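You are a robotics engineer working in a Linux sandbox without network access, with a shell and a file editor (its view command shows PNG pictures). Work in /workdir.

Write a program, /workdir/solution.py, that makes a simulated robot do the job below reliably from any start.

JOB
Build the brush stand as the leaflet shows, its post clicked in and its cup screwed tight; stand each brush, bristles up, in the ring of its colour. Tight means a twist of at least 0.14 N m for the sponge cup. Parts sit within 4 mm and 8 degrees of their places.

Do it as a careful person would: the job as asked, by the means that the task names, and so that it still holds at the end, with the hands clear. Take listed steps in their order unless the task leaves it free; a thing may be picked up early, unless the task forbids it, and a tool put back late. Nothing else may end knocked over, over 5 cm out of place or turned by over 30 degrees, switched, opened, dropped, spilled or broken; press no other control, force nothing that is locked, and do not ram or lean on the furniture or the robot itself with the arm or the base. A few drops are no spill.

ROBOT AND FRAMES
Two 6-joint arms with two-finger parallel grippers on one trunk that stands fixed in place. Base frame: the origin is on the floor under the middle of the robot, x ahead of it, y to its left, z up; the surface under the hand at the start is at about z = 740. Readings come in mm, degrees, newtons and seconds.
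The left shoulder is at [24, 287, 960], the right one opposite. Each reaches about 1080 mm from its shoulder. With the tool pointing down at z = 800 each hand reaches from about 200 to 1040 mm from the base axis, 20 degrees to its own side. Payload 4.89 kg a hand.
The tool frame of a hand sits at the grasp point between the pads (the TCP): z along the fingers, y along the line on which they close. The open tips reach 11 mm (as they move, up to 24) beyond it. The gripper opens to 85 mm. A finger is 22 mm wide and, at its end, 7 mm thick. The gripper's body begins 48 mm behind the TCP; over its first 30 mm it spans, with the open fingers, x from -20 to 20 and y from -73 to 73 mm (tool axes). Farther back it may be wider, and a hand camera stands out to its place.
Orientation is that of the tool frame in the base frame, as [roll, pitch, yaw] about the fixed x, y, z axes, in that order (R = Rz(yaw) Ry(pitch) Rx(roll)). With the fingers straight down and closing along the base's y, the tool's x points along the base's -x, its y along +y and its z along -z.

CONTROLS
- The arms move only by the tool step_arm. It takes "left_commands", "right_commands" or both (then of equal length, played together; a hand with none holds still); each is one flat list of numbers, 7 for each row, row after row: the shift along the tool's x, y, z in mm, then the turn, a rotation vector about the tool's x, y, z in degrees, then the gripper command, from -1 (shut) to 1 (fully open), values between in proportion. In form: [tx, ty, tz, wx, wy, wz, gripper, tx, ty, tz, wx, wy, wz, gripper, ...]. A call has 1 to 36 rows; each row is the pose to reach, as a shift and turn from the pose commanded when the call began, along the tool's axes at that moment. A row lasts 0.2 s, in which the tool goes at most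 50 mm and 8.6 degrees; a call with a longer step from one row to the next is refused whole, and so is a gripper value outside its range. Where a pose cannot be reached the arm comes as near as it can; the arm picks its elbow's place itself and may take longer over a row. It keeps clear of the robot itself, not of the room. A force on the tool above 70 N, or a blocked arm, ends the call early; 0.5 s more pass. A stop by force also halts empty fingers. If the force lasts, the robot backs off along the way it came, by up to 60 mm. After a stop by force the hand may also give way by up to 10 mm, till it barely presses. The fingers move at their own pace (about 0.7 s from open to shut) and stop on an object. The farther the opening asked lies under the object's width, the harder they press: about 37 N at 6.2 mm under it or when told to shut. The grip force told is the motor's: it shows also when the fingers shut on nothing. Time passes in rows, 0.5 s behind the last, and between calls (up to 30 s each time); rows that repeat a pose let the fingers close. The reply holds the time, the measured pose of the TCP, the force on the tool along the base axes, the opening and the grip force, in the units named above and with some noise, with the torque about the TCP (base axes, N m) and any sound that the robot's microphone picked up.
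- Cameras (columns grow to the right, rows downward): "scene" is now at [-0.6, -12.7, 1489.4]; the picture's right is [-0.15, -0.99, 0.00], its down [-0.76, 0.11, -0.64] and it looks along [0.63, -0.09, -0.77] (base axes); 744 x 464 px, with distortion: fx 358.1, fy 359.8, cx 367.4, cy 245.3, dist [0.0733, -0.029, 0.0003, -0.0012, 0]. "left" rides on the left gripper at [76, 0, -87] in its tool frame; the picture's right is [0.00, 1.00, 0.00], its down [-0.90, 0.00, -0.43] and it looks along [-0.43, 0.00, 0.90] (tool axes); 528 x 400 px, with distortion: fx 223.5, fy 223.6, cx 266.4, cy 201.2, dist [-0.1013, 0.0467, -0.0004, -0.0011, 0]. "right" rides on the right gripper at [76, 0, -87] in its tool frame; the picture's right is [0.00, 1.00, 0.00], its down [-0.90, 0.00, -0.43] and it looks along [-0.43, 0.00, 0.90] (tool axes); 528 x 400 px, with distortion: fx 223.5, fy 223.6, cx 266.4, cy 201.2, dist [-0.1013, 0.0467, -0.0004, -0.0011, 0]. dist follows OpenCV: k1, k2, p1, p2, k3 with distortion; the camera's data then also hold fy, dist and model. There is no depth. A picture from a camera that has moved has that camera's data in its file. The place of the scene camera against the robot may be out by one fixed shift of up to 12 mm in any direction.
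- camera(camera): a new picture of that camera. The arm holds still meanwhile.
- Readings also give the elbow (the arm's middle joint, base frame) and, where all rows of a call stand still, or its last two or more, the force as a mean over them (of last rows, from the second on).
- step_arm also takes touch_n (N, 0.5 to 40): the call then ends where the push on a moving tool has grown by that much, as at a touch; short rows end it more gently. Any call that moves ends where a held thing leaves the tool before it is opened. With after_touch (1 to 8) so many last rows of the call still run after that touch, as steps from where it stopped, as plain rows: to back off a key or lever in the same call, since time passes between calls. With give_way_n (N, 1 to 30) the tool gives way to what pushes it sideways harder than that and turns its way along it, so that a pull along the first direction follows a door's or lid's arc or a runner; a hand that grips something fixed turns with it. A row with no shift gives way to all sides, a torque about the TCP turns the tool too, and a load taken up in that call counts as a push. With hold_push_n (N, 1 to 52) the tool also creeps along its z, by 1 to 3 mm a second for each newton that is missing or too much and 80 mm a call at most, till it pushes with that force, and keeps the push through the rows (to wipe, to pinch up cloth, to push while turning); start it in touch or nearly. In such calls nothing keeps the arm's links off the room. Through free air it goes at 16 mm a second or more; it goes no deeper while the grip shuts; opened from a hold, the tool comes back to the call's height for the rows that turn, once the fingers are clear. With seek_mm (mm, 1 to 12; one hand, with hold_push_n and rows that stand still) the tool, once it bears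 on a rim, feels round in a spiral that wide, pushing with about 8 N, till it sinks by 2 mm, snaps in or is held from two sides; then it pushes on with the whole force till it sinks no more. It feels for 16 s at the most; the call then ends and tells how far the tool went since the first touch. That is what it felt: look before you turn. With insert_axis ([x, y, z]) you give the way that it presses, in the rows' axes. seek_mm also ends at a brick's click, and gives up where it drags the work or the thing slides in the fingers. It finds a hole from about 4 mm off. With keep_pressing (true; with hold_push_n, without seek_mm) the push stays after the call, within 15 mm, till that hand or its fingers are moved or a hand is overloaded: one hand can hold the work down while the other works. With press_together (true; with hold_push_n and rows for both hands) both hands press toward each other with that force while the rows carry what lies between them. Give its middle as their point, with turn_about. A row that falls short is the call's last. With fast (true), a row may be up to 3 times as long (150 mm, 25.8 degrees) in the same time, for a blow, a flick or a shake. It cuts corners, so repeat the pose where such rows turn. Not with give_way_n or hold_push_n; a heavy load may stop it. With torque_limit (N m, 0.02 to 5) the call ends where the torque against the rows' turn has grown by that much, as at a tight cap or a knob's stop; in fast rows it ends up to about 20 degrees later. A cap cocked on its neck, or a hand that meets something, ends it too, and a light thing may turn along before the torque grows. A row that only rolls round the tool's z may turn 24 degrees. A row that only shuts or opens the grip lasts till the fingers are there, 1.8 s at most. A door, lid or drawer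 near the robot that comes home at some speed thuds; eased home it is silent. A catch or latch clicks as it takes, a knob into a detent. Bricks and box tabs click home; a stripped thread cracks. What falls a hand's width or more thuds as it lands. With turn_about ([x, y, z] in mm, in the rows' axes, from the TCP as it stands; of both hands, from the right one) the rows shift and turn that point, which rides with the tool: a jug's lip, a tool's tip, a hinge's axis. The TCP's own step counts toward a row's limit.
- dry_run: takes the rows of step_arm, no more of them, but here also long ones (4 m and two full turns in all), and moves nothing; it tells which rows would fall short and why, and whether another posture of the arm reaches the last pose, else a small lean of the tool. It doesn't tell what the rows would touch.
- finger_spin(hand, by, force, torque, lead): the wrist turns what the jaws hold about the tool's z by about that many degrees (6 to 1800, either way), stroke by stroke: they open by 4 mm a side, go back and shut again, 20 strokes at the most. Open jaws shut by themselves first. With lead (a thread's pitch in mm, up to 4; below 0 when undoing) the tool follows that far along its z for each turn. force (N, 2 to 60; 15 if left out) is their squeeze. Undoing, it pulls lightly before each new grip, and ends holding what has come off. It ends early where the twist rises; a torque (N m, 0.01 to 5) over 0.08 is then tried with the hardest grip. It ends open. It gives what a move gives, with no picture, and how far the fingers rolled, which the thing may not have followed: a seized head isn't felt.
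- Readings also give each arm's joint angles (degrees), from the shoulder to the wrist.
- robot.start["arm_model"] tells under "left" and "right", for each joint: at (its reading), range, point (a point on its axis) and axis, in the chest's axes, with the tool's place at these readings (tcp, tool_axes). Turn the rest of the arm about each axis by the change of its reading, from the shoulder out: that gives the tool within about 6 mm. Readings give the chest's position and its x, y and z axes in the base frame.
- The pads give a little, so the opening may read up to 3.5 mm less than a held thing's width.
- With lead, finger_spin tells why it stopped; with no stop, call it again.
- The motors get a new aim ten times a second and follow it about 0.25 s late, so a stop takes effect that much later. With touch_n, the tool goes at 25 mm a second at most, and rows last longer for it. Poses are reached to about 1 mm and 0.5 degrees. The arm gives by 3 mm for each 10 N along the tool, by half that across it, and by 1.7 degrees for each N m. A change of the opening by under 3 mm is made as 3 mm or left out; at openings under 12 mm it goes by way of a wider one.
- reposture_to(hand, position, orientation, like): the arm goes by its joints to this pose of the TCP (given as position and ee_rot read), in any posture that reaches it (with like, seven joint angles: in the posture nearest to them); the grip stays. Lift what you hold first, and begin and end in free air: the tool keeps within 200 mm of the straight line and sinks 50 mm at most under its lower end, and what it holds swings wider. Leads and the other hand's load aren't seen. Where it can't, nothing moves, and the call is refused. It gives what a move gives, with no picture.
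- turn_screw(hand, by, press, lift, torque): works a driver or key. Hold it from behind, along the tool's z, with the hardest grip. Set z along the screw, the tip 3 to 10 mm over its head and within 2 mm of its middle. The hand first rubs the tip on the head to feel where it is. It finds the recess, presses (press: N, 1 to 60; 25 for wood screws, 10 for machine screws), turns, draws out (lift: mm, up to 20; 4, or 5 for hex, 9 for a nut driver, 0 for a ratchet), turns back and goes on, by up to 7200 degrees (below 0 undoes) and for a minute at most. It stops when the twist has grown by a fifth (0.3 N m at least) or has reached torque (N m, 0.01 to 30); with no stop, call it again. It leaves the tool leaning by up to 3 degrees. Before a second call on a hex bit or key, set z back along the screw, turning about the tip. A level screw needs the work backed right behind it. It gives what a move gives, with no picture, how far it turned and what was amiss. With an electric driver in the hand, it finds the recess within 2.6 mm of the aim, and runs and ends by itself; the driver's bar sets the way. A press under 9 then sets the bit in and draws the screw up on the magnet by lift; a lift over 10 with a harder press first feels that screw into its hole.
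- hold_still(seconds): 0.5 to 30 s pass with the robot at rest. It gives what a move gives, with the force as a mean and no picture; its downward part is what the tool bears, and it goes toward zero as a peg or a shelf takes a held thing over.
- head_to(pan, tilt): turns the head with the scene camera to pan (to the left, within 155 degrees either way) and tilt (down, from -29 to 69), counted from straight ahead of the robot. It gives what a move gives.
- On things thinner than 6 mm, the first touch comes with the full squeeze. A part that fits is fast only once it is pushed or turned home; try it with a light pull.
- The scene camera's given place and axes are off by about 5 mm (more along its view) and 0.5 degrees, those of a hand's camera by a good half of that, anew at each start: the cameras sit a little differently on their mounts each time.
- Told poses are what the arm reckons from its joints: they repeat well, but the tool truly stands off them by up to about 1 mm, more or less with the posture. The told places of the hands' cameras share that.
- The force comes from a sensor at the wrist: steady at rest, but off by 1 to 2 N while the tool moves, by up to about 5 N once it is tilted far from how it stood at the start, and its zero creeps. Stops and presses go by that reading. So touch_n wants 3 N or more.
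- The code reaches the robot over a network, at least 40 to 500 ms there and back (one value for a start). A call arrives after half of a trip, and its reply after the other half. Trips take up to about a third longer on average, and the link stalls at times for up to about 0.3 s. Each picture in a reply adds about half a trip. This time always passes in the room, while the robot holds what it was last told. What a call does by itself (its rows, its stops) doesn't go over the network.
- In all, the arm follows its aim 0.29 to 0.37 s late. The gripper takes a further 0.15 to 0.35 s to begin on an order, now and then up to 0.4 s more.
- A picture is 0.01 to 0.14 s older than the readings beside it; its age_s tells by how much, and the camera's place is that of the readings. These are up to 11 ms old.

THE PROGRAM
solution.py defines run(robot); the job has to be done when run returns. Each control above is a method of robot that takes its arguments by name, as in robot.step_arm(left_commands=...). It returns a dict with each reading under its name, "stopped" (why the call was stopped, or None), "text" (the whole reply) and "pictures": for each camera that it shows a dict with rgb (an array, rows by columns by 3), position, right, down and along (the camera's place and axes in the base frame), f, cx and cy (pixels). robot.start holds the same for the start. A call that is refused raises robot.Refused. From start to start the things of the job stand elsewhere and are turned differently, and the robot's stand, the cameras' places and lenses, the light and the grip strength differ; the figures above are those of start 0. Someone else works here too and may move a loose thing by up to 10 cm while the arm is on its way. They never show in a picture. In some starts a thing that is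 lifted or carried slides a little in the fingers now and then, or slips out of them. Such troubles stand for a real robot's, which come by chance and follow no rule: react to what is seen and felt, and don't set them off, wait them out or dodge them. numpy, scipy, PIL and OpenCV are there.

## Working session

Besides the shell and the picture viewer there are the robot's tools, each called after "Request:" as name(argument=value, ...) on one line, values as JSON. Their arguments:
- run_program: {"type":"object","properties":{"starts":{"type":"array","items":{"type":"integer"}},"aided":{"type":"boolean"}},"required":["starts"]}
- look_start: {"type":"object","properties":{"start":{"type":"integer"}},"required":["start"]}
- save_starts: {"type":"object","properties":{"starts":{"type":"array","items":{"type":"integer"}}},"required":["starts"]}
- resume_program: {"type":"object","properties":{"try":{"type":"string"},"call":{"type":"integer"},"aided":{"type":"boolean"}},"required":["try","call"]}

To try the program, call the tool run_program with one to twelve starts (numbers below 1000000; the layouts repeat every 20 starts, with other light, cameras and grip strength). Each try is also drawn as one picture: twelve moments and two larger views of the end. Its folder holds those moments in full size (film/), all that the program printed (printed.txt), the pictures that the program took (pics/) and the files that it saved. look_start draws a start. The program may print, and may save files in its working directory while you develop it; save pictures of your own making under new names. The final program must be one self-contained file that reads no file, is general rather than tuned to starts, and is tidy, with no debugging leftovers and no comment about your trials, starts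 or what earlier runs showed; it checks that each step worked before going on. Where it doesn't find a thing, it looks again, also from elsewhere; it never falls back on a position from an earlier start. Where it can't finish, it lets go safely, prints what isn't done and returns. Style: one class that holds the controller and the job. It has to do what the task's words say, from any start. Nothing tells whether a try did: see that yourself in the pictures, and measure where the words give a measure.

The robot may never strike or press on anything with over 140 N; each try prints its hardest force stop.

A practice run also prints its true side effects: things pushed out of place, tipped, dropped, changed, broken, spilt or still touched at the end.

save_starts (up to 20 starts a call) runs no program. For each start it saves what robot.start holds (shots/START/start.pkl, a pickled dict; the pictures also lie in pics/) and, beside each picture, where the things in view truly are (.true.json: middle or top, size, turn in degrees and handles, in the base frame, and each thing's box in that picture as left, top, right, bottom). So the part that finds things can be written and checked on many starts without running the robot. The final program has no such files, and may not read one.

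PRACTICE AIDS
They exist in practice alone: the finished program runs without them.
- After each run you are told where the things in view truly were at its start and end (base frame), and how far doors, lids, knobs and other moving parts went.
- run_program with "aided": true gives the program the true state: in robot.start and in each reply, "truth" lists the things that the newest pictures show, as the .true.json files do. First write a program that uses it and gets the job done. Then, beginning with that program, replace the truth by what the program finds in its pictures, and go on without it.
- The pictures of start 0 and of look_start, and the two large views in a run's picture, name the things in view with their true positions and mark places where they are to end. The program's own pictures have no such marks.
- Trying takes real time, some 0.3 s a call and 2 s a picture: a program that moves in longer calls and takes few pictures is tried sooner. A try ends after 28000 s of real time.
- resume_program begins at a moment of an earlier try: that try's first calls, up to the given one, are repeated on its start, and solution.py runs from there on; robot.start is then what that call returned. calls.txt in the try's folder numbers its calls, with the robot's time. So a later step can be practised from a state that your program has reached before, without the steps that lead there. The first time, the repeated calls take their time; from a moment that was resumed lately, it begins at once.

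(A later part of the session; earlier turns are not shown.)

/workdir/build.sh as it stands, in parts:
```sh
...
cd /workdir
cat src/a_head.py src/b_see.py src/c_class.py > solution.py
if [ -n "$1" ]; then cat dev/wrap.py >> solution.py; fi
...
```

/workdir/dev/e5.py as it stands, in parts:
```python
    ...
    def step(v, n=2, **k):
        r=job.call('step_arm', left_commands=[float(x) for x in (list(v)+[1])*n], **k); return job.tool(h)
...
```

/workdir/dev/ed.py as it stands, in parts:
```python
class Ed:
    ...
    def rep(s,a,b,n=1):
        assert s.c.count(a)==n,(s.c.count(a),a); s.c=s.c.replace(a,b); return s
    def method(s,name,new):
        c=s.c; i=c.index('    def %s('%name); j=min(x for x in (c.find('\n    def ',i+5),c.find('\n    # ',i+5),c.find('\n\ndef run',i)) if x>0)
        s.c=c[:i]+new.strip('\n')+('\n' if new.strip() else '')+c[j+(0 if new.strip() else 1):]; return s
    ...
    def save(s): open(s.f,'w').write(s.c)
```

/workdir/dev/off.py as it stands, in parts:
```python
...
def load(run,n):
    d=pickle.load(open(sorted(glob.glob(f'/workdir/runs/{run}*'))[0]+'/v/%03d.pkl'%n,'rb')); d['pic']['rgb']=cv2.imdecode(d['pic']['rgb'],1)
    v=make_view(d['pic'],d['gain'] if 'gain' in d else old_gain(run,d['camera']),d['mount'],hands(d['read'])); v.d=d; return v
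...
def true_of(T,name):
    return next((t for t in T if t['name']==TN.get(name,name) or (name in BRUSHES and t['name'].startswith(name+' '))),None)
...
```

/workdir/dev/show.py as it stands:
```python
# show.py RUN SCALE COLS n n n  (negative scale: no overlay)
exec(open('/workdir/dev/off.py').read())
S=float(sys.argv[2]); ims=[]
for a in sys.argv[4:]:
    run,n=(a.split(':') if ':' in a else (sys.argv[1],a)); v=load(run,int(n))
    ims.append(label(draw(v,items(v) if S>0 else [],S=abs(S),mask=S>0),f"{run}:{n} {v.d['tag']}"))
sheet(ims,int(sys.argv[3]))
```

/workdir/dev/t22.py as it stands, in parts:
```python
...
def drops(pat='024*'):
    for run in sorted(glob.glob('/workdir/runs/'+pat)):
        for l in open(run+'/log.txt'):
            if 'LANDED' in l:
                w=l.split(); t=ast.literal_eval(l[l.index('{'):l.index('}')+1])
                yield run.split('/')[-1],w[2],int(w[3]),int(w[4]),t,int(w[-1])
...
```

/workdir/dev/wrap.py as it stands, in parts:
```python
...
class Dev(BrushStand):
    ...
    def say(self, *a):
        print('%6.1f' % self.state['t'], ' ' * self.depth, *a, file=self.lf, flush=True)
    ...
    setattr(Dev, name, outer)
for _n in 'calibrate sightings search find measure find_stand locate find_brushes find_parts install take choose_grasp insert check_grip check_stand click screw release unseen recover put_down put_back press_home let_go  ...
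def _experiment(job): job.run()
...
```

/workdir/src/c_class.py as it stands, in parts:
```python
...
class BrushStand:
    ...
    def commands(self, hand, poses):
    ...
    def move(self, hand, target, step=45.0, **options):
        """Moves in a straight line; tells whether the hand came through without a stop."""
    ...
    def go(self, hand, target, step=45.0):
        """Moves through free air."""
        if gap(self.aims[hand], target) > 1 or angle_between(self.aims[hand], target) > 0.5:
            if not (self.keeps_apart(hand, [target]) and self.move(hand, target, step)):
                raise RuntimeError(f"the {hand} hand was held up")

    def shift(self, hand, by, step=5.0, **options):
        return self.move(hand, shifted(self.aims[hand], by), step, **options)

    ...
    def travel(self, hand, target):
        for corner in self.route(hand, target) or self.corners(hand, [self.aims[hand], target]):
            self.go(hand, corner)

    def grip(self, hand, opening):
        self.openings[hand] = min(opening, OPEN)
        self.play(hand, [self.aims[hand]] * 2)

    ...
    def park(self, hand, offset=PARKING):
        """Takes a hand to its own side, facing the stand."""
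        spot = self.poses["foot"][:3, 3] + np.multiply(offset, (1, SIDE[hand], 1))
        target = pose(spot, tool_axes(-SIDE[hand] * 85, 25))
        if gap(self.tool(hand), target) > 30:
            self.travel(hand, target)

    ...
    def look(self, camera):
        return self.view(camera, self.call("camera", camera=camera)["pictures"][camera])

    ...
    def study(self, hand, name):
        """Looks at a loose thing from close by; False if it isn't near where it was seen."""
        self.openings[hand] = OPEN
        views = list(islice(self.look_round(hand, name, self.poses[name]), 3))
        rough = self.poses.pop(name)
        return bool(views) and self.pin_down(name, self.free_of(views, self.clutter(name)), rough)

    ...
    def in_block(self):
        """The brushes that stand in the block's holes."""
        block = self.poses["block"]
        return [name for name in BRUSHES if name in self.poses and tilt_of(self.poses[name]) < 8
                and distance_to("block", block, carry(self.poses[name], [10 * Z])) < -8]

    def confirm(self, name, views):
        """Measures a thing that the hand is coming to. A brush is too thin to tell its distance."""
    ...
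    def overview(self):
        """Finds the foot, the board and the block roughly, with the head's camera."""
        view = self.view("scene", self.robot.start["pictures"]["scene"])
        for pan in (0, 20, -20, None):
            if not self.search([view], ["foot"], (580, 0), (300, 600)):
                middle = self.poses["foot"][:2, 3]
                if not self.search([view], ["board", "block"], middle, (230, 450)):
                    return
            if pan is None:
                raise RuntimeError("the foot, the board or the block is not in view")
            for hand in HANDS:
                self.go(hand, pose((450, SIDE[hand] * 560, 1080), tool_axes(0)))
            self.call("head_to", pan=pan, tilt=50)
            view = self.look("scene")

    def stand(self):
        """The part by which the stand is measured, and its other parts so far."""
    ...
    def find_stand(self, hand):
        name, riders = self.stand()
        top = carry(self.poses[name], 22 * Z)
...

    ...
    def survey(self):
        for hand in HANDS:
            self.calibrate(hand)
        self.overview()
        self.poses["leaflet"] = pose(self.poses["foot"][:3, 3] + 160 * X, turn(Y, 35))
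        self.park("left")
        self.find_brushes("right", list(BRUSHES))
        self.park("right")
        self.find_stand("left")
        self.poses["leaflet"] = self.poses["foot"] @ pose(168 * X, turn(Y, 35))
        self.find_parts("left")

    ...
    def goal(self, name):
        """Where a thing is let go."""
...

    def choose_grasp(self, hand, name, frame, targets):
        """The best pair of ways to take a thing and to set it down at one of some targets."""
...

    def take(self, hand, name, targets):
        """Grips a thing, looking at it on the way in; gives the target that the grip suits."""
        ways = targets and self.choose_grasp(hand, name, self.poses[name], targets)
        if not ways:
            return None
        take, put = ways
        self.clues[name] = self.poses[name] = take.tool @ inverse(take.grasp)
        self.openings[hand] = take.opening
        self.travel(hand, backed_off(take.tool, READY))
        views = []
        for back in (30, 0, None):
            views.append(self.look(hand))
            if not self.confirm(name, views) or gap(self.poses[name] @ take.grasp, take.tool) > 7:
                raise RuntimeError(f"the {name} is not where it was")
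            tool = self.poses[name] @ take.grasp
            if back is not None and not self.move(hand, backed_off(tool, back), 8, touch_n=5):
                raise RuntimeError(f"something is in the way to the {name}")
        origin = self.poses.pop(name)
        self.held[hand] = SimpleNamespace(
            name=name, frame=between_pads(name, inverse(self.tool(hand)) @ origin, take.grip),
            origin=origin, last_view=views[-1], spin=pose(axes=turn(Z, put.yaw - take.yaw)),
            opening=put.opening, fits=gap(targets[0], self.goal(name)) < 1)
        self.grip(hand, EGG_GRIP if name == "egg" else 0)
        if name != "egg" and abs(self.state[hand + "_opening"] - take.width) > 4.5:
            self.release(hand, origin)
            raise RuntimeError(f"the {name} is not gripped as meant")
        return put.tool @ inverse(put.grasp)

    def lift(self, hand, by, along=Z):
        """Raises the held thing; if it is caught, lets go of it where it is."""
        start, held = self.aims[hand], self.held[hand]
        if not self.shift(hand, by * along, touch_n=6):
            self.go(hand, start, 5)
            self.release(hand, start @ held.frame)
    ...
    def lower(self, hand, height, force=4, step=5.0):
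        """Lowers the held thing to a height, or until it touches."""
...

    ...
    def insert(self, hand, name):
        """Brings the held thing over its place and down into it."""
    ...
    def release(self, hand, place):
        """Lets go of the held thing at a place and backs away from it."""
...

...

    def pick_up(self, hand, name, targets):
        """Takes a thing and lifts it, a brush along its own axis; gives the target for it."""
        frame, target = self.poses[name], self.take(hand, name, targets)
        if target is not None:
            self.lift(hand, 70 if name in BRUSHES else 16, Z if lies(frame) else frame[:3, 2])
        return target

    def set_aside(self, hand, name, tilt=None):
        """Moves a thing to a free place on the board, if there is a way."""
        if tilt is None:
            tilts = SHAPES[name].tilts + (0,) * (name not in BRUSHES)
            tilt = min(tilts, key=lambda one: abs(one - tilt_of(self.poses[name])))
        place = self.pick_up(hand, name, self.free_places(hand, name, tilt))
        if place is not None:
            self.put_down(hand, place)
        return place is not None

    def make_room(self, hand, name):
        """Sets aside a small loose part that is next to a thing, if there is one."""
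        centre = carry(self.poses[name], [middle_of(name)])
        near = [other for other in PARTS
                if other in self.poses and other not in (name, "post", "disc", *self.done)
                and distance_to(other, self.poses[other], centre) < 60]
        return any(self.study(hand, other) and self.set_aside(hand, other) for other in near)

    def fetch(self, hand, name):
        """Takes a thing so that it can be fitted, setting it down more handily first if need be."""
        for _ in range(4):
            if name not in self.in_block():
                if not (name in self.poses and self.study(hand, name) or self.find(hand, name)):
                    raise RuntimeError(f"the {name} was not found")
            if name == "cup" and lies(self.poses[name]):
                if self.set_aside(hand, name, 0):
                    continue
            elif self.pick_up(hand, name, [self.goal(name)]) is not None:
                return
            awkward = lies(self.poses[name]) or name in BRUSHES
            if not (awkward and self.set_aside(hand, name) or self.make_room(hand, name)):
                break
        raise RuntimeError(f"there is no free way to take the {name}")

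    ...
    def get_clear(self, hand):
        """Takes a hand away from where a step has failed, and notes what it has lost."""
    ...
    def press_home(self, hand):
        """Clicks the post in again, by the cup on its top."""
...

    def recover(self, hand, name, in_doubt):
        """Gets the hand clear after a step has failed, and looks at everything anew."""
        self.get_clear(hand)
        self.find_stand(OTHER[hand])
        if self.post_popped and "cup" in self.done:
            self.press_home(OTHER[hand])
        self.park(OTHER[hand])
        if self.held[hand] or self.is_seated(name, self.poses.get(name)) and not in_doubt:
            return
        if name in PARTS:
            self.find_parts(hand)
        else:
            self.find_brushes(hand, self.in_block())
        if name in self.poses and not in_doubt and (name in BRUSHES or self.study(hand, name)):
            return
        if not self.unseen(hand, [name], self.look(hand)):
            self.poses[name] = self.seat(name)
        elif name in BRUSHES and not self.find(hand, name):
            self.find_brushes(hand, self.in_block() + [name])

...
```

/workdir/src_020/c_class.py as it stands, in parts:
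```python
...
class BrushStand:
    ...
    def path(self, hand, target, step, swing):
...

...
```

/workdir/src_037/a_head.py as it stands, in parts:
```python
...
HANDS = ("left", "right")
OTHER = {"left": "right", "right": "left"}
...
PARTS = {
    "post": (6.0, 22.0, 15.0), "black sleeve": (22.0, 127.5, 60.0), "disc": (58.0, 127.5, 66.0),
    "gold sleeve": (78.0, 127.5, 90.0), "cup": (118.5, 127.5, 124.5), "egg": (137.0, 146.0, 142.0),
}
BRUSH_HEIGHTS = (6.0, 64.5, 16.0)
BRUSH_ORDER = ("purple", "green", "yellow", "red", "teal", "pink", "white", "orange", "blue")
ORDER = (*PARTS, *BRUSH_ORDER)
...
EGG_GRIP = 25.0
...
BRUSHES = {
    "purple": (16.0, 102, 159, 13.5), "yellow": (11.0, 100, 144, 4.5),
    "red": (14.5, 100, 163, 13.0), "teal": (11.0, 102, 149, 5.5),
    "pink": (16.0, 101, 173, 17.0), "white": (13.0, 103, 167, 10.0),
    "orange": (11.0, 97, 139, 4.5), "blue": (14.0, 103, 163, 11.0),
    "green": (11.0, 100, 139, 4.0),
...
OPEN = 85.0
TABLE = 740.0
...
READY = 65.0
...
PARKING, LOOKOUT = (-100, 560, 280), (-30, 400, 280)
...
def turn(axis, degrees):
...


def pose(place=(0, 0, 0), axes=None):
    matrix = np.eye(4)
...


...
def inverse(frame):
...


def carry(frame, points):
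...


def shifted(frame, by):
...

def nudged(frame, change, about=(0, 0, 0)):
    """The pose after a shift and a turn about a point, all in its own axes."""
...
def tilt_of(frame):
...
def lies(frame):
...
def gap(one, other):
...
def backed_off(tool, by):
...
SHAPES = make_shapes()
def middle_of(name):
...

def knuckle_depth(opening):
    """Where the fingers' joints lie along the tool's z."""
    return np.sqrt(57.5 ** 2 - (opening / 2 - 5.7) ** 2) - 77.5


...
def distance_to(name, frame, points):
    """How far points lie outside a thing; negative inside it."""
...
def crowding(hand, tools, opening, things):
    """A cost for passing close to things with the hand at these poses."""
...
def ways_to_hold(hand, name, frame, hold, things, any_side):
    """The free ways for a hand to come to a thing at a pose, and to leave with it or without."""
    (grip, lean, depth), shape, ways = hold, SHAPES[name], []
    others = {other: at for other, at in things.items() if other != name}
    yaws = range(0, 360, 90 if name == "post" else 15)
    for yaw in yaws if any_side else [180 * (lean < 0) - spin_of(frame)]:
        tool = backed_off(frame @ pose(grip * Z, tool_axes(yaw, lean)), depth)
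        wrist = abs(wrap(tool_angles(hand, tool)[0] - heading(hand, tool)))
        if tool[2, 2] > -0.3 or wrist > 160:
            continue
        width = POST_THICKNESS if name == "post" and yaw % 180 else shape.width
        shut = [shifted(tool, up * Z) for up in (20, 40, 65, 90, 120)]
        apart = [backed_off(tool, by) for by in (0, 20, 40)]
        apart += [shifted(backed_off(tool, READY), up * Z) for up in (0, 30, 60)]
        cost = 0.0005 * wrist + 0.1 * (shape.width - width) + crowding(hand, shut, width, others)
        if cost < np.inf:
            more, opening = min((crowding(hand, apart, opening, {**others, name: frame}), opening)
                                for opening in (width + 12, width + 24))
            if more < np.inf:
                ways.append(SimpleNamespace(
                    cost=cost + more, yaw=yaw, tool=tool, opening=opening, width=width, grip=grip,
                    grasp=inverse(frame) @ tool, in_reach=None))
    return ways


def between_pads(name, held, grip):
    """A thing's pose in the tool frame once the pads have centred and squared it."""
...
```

View /workdir/pics/a.png

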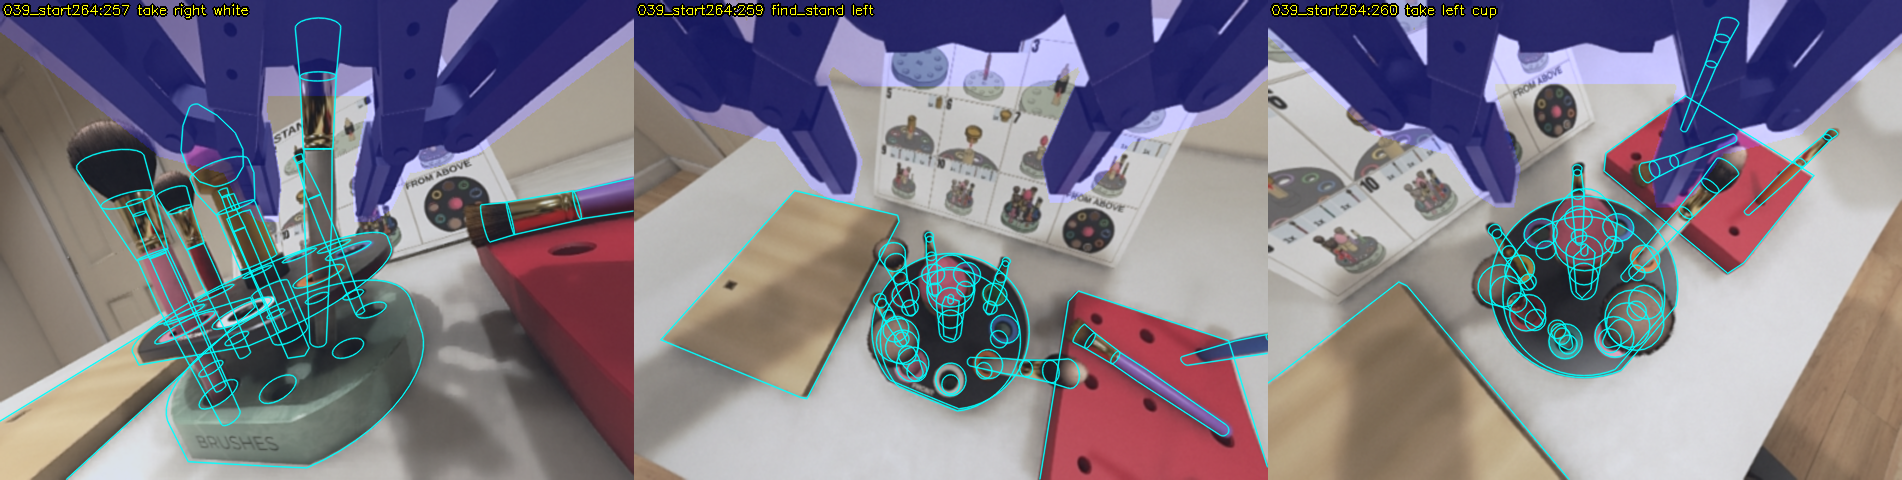

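```bash
cd /workdir && awk '$1>1030 && $1<1043' runs/039_start260/log.txt | cut -c1-210 | tail -9; echo; awk '$1>1540 && $1<1559' runs/039_start267/log.txt | grep -v "> choose\|< choose" | cut -c1-210 | tail -12; echo;  grep -E "RESULT|< unseen|score" runs/039_start267/log.txt | awk '$1>2400' | cut -c1-200; echo; awk '$1>1130 && $1<1330' runs/039_start261/log.txt | grep -E "RESULT|unseen|score|held|> install|pin_down" | cut -c1-200
```

```text
1036.7     . step r [ 371.2 -360.4  914.6] [0.2 0.1 0.1] F [ 1.2  0.2 -1.6] g 85.3 0.1   
1038.8     . step r [ 371.3 -360.7  914.7] [ 0.1 25.1 -0.1] F [ 1.2  0.5 -1.6] g 85.3 0.0   
1040.1     . step r [ 371.2 -360.7  914.5] [ 0.1 25.1 -0.1] F [ 1.2  0.5 -1.6] g 85.3 0.2   
1040.1     * view 118 right
1042.3     . step r [ 372.3 -361.9  914.6] [ 2.1 25.4 -0.1] F [ 0.9  0.3 -1.9] g 85.3 0.1   
1042.3    ! study RuntimeError('the right hand was held up')
1042.3   ! find RuntimeError('the right hand was held up')
1042.3  ! recover RuntimeError('the right hand was held up')
1042.3  > recover right yellow False

1550.4      . step r [496.4 -41.2 919. ] [-0.9 36.8 -0.3] F [-1.  -0.1  0.3] g 40.3 0.0   
1552.4      . step r [496.1 -42.3 820. ] [-0.9 36.8 -0.3] F [-1.3 -0.1  0.6] g 40.3 0.1   
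1552.4      * view 172 right
1555.5      . step r [517.7 -42.  791.8] [-0.9 36.8 -0.3] F [-1.3 -0.1  0.3] g 40.3 0.1 {'touch_n': 5}  
1555.5      * view 173 right
1558.5      . step r [535.4 -43.4 768.4] [-0.9 36.9 -0.3] F [-1.4  0.3  0.6] g 40.3 0.0 {'touch_n': 5}  
1558.5      * view 174 right
1558.5     ! take RuntimeError('the pink is not where it was')
1558.5    ! set_aside RuntimeError('the pink is not where it was')
1558.5   ! fetch RuntimeError('the pink is not where it was')
1558.5  ! install RuntimeError('the pink is not where it was')
1558.5  > recover right pink False

2480.0     score [('blue', 0.54)]
2480.0   < unseen [] cpu 0.0
2480.0  RESULT 0 blue ok 250 s
2510.9    score [('egg', 0.56), ('purple', -0.08), ('green', -0.1), ('yellow', 0.25), ('red', -0.02), ('teal', 0.02), ('pink', 0.03), ('white', -0.01), ('orange', 0.02), ('blue', 0.13)]
2510.9  < unseen ['red'] cpu 0.8
2810.8     score [('red', -0.03)]
2810.8   < unseen [] cpu 0.2
2810.8     score [('red', 0.39)]
2810.8   < unseen [] cpu 0.0
2810.8  RESULT 1 red ok 294 s
2847.0    score [('egg', 0.65), ('purple', 0.06), ('green', 0.21), ('yellow', 0.15), ('teal', 0.07), ('pink', 0.02), ('white', 0.19), ('orange', 0.3), ('blue', 0.28), ('red', -0.04)]
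2847.0  < unseen [] cpu 0.9

1171.2   > unseen right ['pink']
1186.7     score [('pink', -0.03)]
1186.7   < unseen ['pink'] cpu 0.3
1228.9     > pin_down pink
1228.9     < pin_down True cpu 2.9 pink [ 674.3 -316.7  751.6] yaw -89.3 tilt 86.8 | err [ 0.3 -2.7 -0.4] yaw -85.0 tilt 87
1228.9  > install right pink
1249.9     > pin_down pink
1249.9     < pin_down True cpu 2.5 pink [ 674.3 -317.5  751.6] yaw -89.4 tilt 86.8 | err [ 0.3 -3.5 -0.4] yaw -85.0 tilt 87
1325.7     > pin_down pink
1325.7     < pin_down True cpu 2.8 pink [581.1 232.5 767.6] yaw -60.9 tilt 86.8 | err [ 0.1 -3.5 -0.4] yaw -55.0 tilt 87
```

```bash
cd /workdir && awk '$1>1330 && $1<1440' runs/039_start261/log.txt | grep -v "> choose\|< choose\|measure\|view" | cut -c1-200 | tail -42 | head -30;  grep "view" runs/039_start267/log.txt | awk '$1>2480 && $1<2511'; python3 dev/show.py 039_start267 1.2 3 172 173 174
```

```text
1393.1    > check_grip right False
1393.1      held [60.   0.  75.6] [-40.6  -0.  -40.4] white [513.1 -22.  938.7] yaw 88.0 tilt 0.2 | err [ 0.1 -1.   0.7] yaw 93.0 tilt 0
1393.1    < check_grip  cpu 0.0
1393.1    > check_stand right
1393.1    < check_stand  cpu 0.2 
1395.1    . step r [516.4 -33.9 920.2] [89.9 45.   0.3] F [ 1.5 -0.5  1.9] g 13.6 39.8   
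1398.6    . step r [516.4 -33.9 907.7] [89.9 45.   0.4] F [ 1.5 -0.1  2.1] g 13.6 39.9 {'touch_n': 3}  
1403.0    . step r [516.3 -33.8 892.2] [89.9 45.   0.4] F [ 1.  -0.8  2.3] g 13.6 39.8 {'touch_n': 3}  
1406.2    . step r [515.9 -33.3 842.2] [90.  45.1  0.3] F [1.3 0.2 3.2] g 13.6 40.1 {'touch_n': 4} stopped in row 13 (right hand): TOUCH 
1406.2   < insert  cpu 0.2
1406.2   > release right
1407.9    . step r [515.9 -33.3 842.2] [90.  45.   0.3] F [1.  0.  2.8] g 37.2 0.0   
1409.7    . step r [516.3 -78.9 888. ] [89.9 45.1  0.3] F [ 0.8 -0.2  0.9] g 37.2 0.1   
1409.7   < release  cpu 0.0
1409.7   > unseen right ['white']
1409.7     score [('white', 0.43)]
1409.7   < unseen [] cpu 0.0
1409.7  < install  cpu 2.7 white [515.5 -23.4 829.5] yaw -0.2 tilt 0.0 | err [ 0.5 -2.4 -0.5] yaw 94.0 tilt 0
1409.7  RESULT 0 white ok 38 s
1409.7  > install right orange
1409.7   > fetch right orange
1409.7    > take right orange
1409.7        [(np.float64(0.03), array([ 0., 45.,  0.]), 35.0), (np.float64(0.1), array([104.8,  45. ,   0. ]), 35.0)]
1414.1     . step r [516.3 -79.  928.3] [89.9 45.   0.4] F [ 0.6 -1.2  2.2] g 34.0 0.1   
1417.4     . step r [ 417.  -231.   928.7] [ 3.5 45.2  0.3] F [-2.   0.4  1.2] g 34.0 0.1   
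1418.5     . step r [ 413.2 -237.6  928.7] [ 0.1 45.1  0.2] F [-1.3  0.6  0.6] g 34.0 0.0   
1419.8     . step r [ 412.6 -237.2  888.3] [ 0.2 45.1  0.1] F [-2.3  0.3  0.2] g 34.0 0.0   
1422.3     . step r [ 437.3 -235.9  863.2] [ 0.2 45.1  0.1] F [-1.7  1.3  0.7] g 34.0 0.0 {'touch_n': 5}  
1424.7     . step r [ 458.9 -236.3  841.7] [ 0.2 45.1  0.1] F [-1.3  0.   0.6] g 34.0 0.1 {'touch_n': 5}  
1426.5     . step r [ 458.8 -236.2  841.7] [-0.3 45.1  0.1] F [-0.9  0.1  0.9] g 11.6 39.5   
2486.2  * view 272 right
2492.4   * view 273 right
2500.4   * view 274 right
2503.9   * view 275 right
2510.9   * view 276 right
```

View /workdir/pics/a.png

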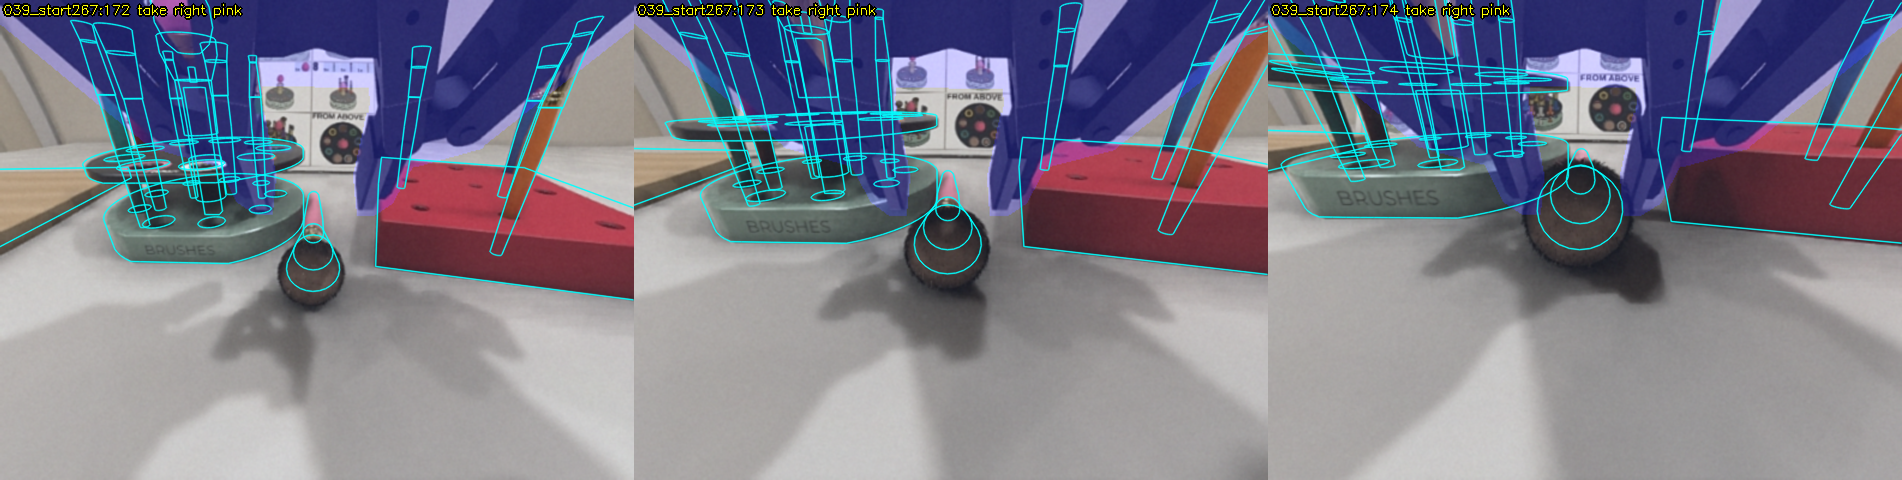

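```bash
cd /workdir && cat > dev/t53.py <<'E'
exec(open('/workdir/dev/off.py').read())
run,name,n0=sys.argv[1],sys.argv[2],int(sys.argv[3]); last=None
for f in sorted(glob.glob(f'runs/{run}/v/*.pkl'))[n0:]:
    d=pickle.load(open(f,'rb')); t=true_of(d['truth'].values(),name)
    if t and (t['centre'],t['tilt'])!=last: print(f[-7:-4],round(d['read']['t']),d['tag'],t['centre'],t['tilt']); last=(t['centre'],t['tilt'])
E
python3 dev/t53.py 039_start261 pink 150 | tail; awk '$1>1335 && $1<1372' runs/039_start261/log.txt | grep -v "> choose\|< choose\|measure\|view" | cut -c1-200 | tail -22
```

```text
151 1120 take right pink [620.0, -222.0, 832.0] 0
153 1149 find_stand left [674.0, -314.0, 752.0] 87
175 1318 study right pink [581.0, 236.0, 768.0] 87
181 1353 insert right pink [516.0, 21.0, 940.0] 0
182 1371 install right pink [515.0, 21.0, 832.0] 0
240 1739 insert right blue [513.0, 11.0, 833.0] 7
241 1777 install right blue [514.0, 15.0, 833.0] 5
1353.1    > check_stand right
1353.1    < check_stand  cpu 0.2 
1355.1    . step r [500.2  12.  917.3] [29.7 64.6 -0. ] F [-1.1  0.3  2.3] g 16.4 39.7   
1358.6    . step r [500.   11.7 905.1] [29.7 64.6 -0. ] F [-0.7  0.5  1.4] g 16.4 39.3 {'touch_n': 3}  
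1359.8    . step r [500.   11.8 902.9] [29.7 64.6 -0. ] F [-0.3  0.5  2.8] g 16.4 39.5   
1361.1    . step r [500.9  11.9 900.7] [29.7 64.6 -0. ] F [-0.4 -0.2  3.2] g 16.4 39.7   
1364.8    . step r [501.1  11.6 888.2] [29.7 64.6 -0. ] F [-0.4  0.9  2.5] g 16.4 39.7 {'touch_n': 3}  
1367.9    . step r [501.1  11.8 840.1] [29.7 64.7 -0. ] F [0.  0.4 3. ] g 16.4 39.9 {'touch_n': 4} stopped in row 13 (right hand): TOUCH 
1367.9   < insert  cpu 0.3
1367.9   > release right
1369.4    . step r [501.   11.8 840.1] [29.7 64.7 -0. ] F [-0.7  0.   2.4] g 40.4 0.2   
1371.3    . step r [449.5 -17.2 867.7] [29.7 64.7  0.1] F [-0.5  0.5  1.8] g 40.4 0.0   
1371.3   < release  cpu 0.0
1371.3   > unseen right ['pink']
1371.3     score [('pink', 0.55)]
1371.3   < unseen [] cpu 0.0
1371.3  < install  cpu 32.6 pink [514.1  19.4 832.5] yaw -2.0 tilt 0.0 | err [-0.9 -1.6  0.5] yaw 78.0 tilt 0
1371.3  RESULT 0 pink ok 260 s
1371.3  > install right white
1371.3   > fetch right white
1371.3    > take right white
1371.3        [(np.float64(0.03), array([ 0., 45.,  0.]), 37.0), (np.float64(0.12), array([88., 45., -0.]), 37.0)]
```

```bash
cd /workdir && awk '$1>1700 && $1<1745' runs/039_start261/log.txt | grep -v "> choose\|< choose\|measure" | cut -c1-180 | tail -24; python3 dev/show.py 039_start261 1.2 3 238 239 240
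```

```text
1713.8        [(np.float64(0.53), array([87.2, 18.3,  9.5]), 38.0), (np.float64(0.27), array([76., 55.,  0.]), 26.0)]
1721.0     . step r [ 621.6 -106.2  979.6] [87.5 18.5  9.6] F [ 0.6 -0.3  0.2] g 38.4 0.1   
1722.7     . step r [ 621.7 -106.1  888.9] [87.4 18.5  9.6] F [ 0.3 -0.7  0.8] g 38.4 0.0   
1722.7     * view 237 right
1725.2     . step r [615.8 -95.8 855.1] [87.5 18.   9.6] F [ 0.9 -1.   1.4] g 38.4 0.0 {'touch_n': 5}  
1725.2     * view 238 right
1727.6     . step r [611.2 -86.3 827.1] [87.5 18.   9.6] F [ 1.3 -1.1  1. ] g 38.4 0.1 {'touch_n': 5}  
1727.6     * view 239 right
1729.4     . step r [611.2 -86.3 827.2] [87.5 18.   9.6] F [ 1.5 -1.2  0.7] g 14.4 39.5   
1729.4    < take  cpu 1.5
1733.3    . step r [619.8 -44.9 882.4] [87.4 17.9  9.6] F [ 0.5 -3.4 -0.8] g 14.4 39.7 {'touch_n': 6}  
1733.3   < fetch  cpu 4.2
1733.3   > insert right blue
1734.8    . step r [619.4 -44.3 967.6] [87.4 18.1  9.5] F [ 1.  -0.1  0.9] g 14.4 39.9   
1737.3    . step r [580.4 -72.  966.7] [76.5 54.7 -0.3] F [ 0.9 -0.5  2.4] g 14.4 40.0   
1738.6    . step r [581.6 -70.7 948. ] [76.5 54.7 -0.2] F [ 0.9 -0.2  2.7] g 14.4 40.2   
1738.6    * view 240 right
1738.6    > check_grip right False
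1738.6      held [68.8  0.  64. ] [-46.7  -0.  -33.2] blue [584.6 -58.6 936.3] yaw 61.1 tilt 0.1 | err [ 0.6 -0.6  1.3] yaw 29.0 tilt 1
1738.6    < check_grip  cpu 0.0
1738.6    > check_stand right
1738.6    < check_stand  cpu 0.2 
1740.6    . step r [584.1 -72.2 918.2] [78.5 54.7 -0.2] F [-0.1 -0.4  2.8] g 14.4 39.7   
1744.0    . step r [584.1 -72.2 906. ] [79.  54.7 -0.2] F [-0.2 -0.7  3.2] g 14.4 40.0 {'touch_n': 3}  
```

View /workdir/pics/a.png

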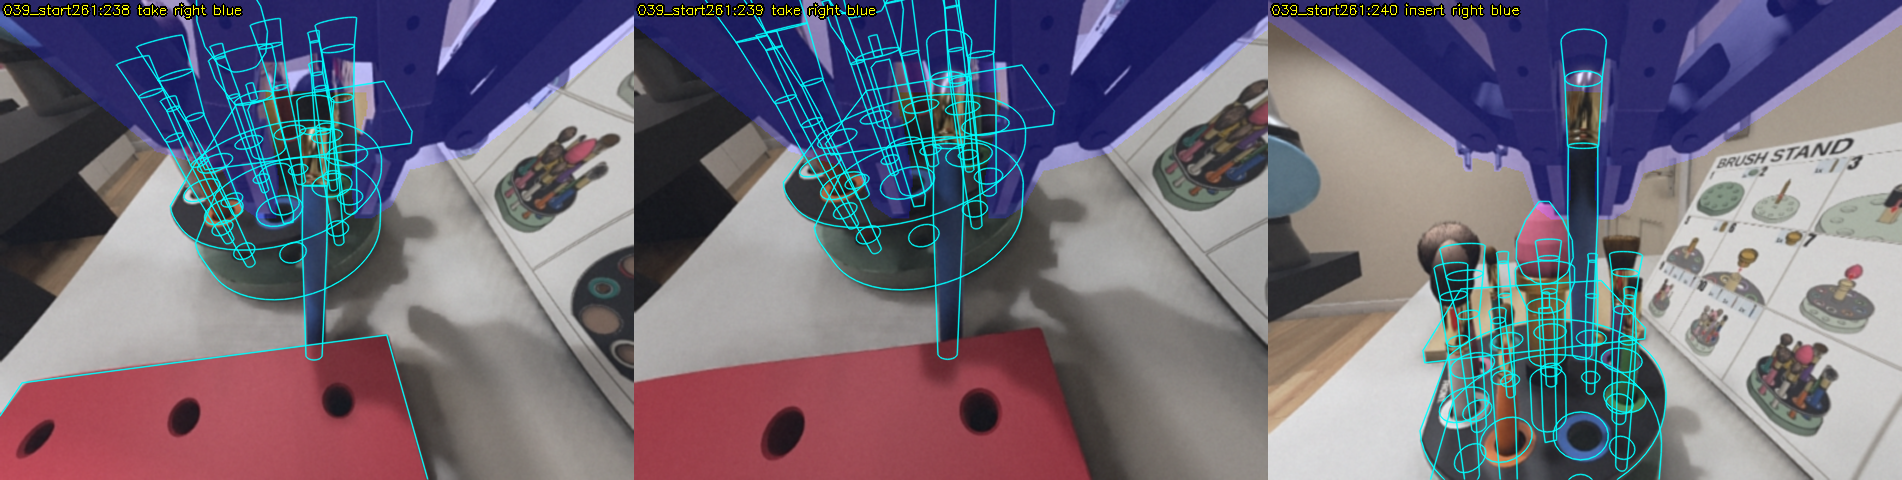

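```bash
cd /workdir && cat > /tmp/p2.py <<'E'
import sys; sys.path.insert(0,'dev')
from ed import Ed
c=Ed('src/c_class.py')
c.method('take','''
    def take(self, hand, name, targets):
        """Grips a thing, looking at it on the way in; gives the target that the grip suits.

        What is part of the stand, or has been found twice at one spot, may be hidden by then."""
        ways = targets and self.choose_grasp(hand, name, self.poses[name], targets)
        if not ways:
            return None
        take, put = ways
        frame = take.tool @ inverse(take.grasp)
        sure = name in self.done or name in self.clues and apart(name, frame, self.clues[name]) < 6
        self.clues[name] = self.poses[name] = frame
        self.openings[hand] = take.opening
        self.travel(hand, backed_off(take.tool, READY))
        views = []
        for back in (30, 0, None):
            views.append(self.look(hand))
            if not (sure or self.confirm(name, views) and apart(name, frame, self.poses[name]) < 7):
                raise RuntimeError(f"the {name} is not where it was")
            tool = self.poses[name] @ take.grasp
            if back is not None and not self.move(hand, backed_off(tool, back), 8, touch_n=5):
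                raise RuntimeError(f"something is in the way to the {name}")
        origin = self.poses.pop(name)
        self.held[hand] = SimpleNamespace(
            name=name, frame=between_pads(name, inverse(self.tool(hand)) @ origin, take.grip),
            origin=origin, last_view=views[-1], spin=pose(axes=turn(Z, put.yaw - take.yaw)),
            opening=put.opening, fits=gap(targets[0], self.goal(name)) < 1)
        self.grip(hand, EGG_GRIP if name == "egg" else 0)
        if name != "egg" and abs(self.state[hand + "_opening"] - take.width) > 4.5:
            self.release(hand, origin)
            raise RuntimeError(f"the {name} is not gripped as meant")
        return put.tool @ inverse(put.grasp)
''')
c.method('lift','''
    def lift(self, hand, by, along=Z, force=6, step=5.0):
        """Raises the held thing; if it is caught, lets go of it where it is."""
        start, held = self.aims[hand], self.held[hand]
        if not self.shift(hand, by * along, step, touch_n=force):
            self.go(hand, start, 5)
            self.release(hand, start @ held.frame)
            raise RuntimeError(f"the {held.name} does not come up")

    def draw_out(self, hand, frame):
        """Turns a held brush that is wedged in a ring a little upright, and eases it out."""
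        ring = (TABLE + BRUSH_HEIGHTS[1] - 3 - frame[2, 3]) / frame[2, 2]
        eased = nudged(frame, (0, 0, 4, 0, -0.3 * tilt_of(frame), 0), ring * Z)
        self.move(hand, eased @ inverse(frame) @ self.aims[hand], 1.0, touch_n=3)
        self.lift(hand, ring + 10, eased[:3, 2], 4, 1.0)
''')
c.method('pick_up','''
    def pick_up(self, hand, name, targets):
        """Takes a thing and lifts it, out of a hole along its own axis; gives the target for it."""
        def sticks_in(holder):
            shaft = carry(frame, np.arange(10, 80, 3)[:, None] * Z)
            return distance_to(holder, self.poses[holder], shaft).min() < -1

        frame, target = self.poses[name], self.take(hand, name, targets)
        if target is None:
            return None
        if name in PARTS:
            self.lift(hand, 16, Z if lies(frame) else frame[:3, 2])
        elif "disc" in self.done and sticks_in("disc"):
            self.draw_out(hand, frame)
        else:
            self.lift(hand, 70, frame[:3, 2] if sticks_in("block") else Z)
        return target
''')
c.method('make_room','''
    def make_room(self, hand, name):
        """Sets aside the small loose thing that is nearest to this one, if it is close."""
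        centre = carry(self.poses[name], [middle_of(name)])
        rooms = {other: distance_to(other, self.poses[other], centre)[0] for other in ORDER
                 if other in self.poses and other not in (name, "post", "disc", *self.done)}
        return any((other in self.in_block() or self.study(hand, other))
                   and self.set_aside(hand, other) for other in sorted(rooms, key=rooms.get)
                   if rooms[other] < (110 if name in BRUSHES else 60))
''')
c.rep('''        """Takes a thing so that it can be fitted, setting it down more handily first if need be."""
        for _ in range(4):
''','''        """Takes a thing so that it can be fitted, setting it down more handily first if need be."""
        for _ in range(6):
''')
c.rep('''    def recover(self, hand, name, in_doubt):
        """Gets the hand clear after a step has failed, and looks at everything anew."""
        self.get_clear(hand)
        self.find_stand(OTHER[hand])
        if self.post_popped and "cup" in self.done:
            self.press_home(OTHER[hand])
        self.park(OTHER[hand])
''','''    def review_stand(self, hand):
        """Finds the stand anew, and mends it if the post has come out."""
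        self.find_stand(hand)
        if self.post_popped and "cup" in self.done:
            self.press_home(hand)
        self.park(hand)

    def recover(self, hand, name, in_doubt):
        """Gets the hand clear after a step has failed, and looks at everything anew."""
        self.get_clear(hand)
        self.review_stand(OTHER[hand])
''')
c.rep('''            self.park("left")
            self.park("right", LOOKOUT)
''','''            for hand in HANDS:
                self.park(hand)
            if self.post_popped:
                self.review_stand("left")
            self.park("right", LOOKOUT)
''')
c.save()
a=Ed('src/a_head.py')
a.rep('''def knuckle_depth(opening):''','''def apart(name, one, other):
    """How far the middle of a thing at one pose is from that at another."""
    return gap(one @ pose(middle_of(name)), other @ pose(middle_of(name)))


def knuckle_depth(opening):''')
a.rep('''        apart = [backed_off(tool, by) for by in (0, 20, 40)]
        apart += [shifted(backed_off(tool, READY), up * Z) for up in (0, 30, 60)]
''','''        empty = [backed_off(tool, by) for by in (0, 20, 40)]
        empty += [shifted(backed_off(tool, READY), up * Z) for up in (0, 30, 60)]
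''')
a.rep("crowding(hand, apart, opening","crowding(hand, empty, opening")
a.save()
E
python3 /tmp/p2.py && ./build.sh && grep -n "clues" src/c_class.py
```

```text
1897 solution.py
17:        self.clues = {}
245:        if name in BRUSHES or name == "post" and name in self.clues:
309:        middle = self.clues.get(name, self.poses["block" if name in BRUSHES else "board"])[:2, 3]
526:        sure = name in self.done or name in self.clues and apart(name, frame, self.clues[name]) < 6
527:        self.clues[name] = self.poses[name] = frame
796:        self.clues[name] = self.poses.pop(name)
805:            self.held[hand], self.clues[held.name] = None, self.tool(hand) @ held.frame
806:            if self.is_seated(held.name, self.clues[held.name]):
808:            elif gap(self.clues[held.name], held.origin) < 25:
909:            for hand in HANDS if self.clues else ():
```

```bash
cd /workdir && python3 - <<'E'
import sys; sys.path.insert(0,'dev')
from ed import Ed
c=Ed('src/c_class.py')
c.rep('''            for hand in HANDS:
                self.park(hand)
            if self.post_popped:
                self.review_stand("left")
''','''            if self.post_popped:
                self.park("right")
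                self.review_stand("left")
            self.park("left")
''')
c.save()
E
cat > dev/e18.py <<'E'
# forced troubles: an early brush dropped over the block, one wedged in its ring, and a popped post
LIMIT = 4200
def _experiment(job):
    rng = np.random.default_rng(int(job.robot.start['pictures']['scene']['rgb'].sum()) % 100000)
    first = str(rng.choice(BRUSH_ORDER[:2])); drops = {first: int(rng.integers(2, 6))}
    wedge, popper = [[str(n)] for n in rng.choice(BRUSH_ORDER[2:], 2, replace=False)]
    st = SimpleNamespace(rows=0)
    play0, call0, hover0, sink0, persist0 = job.play, job.call, job.hover, job.sink, job.persist
    class Enough(Exception): pass
    def call(control, **kw):
        if job.state['t'] > LIMIT and not any(job.held.values()): raise Enough('time')
        return call0(control, **kw)
    def play(hand, poses, **o):
        held = job.held[hand]
        if held and held.name in drops and job.tag.startswith('insert'):
            k = drops[held.name] - st.rows; st.rows += len(poses)
            if k < len(poses) or o:
                k = max(0, min(k, len(poses) - 1)); drops.pop(held.name); st.rows = 0
                rows = job.commands(hand, poses + [poses[-1]] * 5)
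                for i in range(k, len(poses) + 5): rows[hand + '_commands'][7 * i + 6] = 2 * (SHAPES[held.name].width + 28) / OPEN - 1
                job.call('step_arm', **rows); job.aims[hand] = job.tool(hand)
                job.say('DROP', held.name, 'tip at', (poses[k] @ held.frame)[:3, 3])
                return play0(hand, [job.aims[hand]] * 2)
        return play0(hand, poses, **o)
    def hover(hand, target, up):
        name = job.held[hand].name
        if name in popper:
            popper.clear(); out = (target - job.poses['disc'])[:3, 3] * (1, 1, 0) / 60
            hover0(hand, shifted(target, 16 * out), up); job.lower(hand, 50, 14, 1.0); job.say('DROP POP', name, job.post_popped); return False
        return hover0(hand, target, up)
    def sink(hand, name):
        if name in wedge:
            wedge.clear(); job.lower(hand, 27); f = job.tool(hand) @ job.held[hand].frame; a = rng.uniform(-1.2, 1.2)
            out = turn(Z, np.degrees(a)) @ ((f - job.poses['disc'])[:3, 3] * (1, 1, 0) / 60)
            p = f[:3, 3] + 34 * Z; R = pose(p, turn(np.cross(Z, out), 19)) @ pose(-p)
            job.move(hand, R @ job.aims[hand], 1.0, touch_n=4); job.clues[name] = R @ f
            job.release(hand, R @ f); job.poses.pop(name); job.say('DROP WEDGE', name); raise RuntimeError('wedged')
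        return sink0(hand, name)
    def persist(hand, name):
        t0 = job.state['t']; ok = persist0(hand, name)
        if name in BRUSHES: job.say('RESULT', hand, name, 'ok' if ok else 'FAIL', '%.0f s' % (job.state['t'] - t0))
        return ok
    job.play, job.call, job.hover, job.sink, job.persist = play, call, hover, sink, persist
    import builtins
    globals()['print'] = lambda *a, **k: None if not k and str(a[0]).startswith('Trouble') else builtins.print(*a, **k)
    try: job.run()
    except Enough as e: print('END', e, len(job.done))
E
sed -i 's/make_room right_egg/make_room right_egg draw_out/' dev/wrap.py; cat > dev/res.sh <<'E'
#!/bin/bash
for d in /workdir/runs/$1_start*; do echo "== ${d##*/}"; grep -E "DROP|RESULT.*FAIL|heard: .*(pop|snap)|press_home|draw_out|set_aside True|! (install|recover|put_back)|Traceback" $d/log.txt | sed 's/  */ /g' | sed -e 's/RuntimeError//' -e 's/\. step.*heard/heard/' -e 's/cpu [0-9.]* //' -e 's/ yaw.*//' | grep -v "left the fingers\|> press_home\|> draw_out\|wedged" | awk '{t=$1; $1=""; if ($0!=p) {if(n>1) print "    x"n; print t,$0; n=0}; n++; p=$0}' | cut -c1-120 | sed 1d | head -${2:-25}; done
E
chmod +x dev/res.sh; ./build.sh dev e18
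```

```text
2021 solution.py
```

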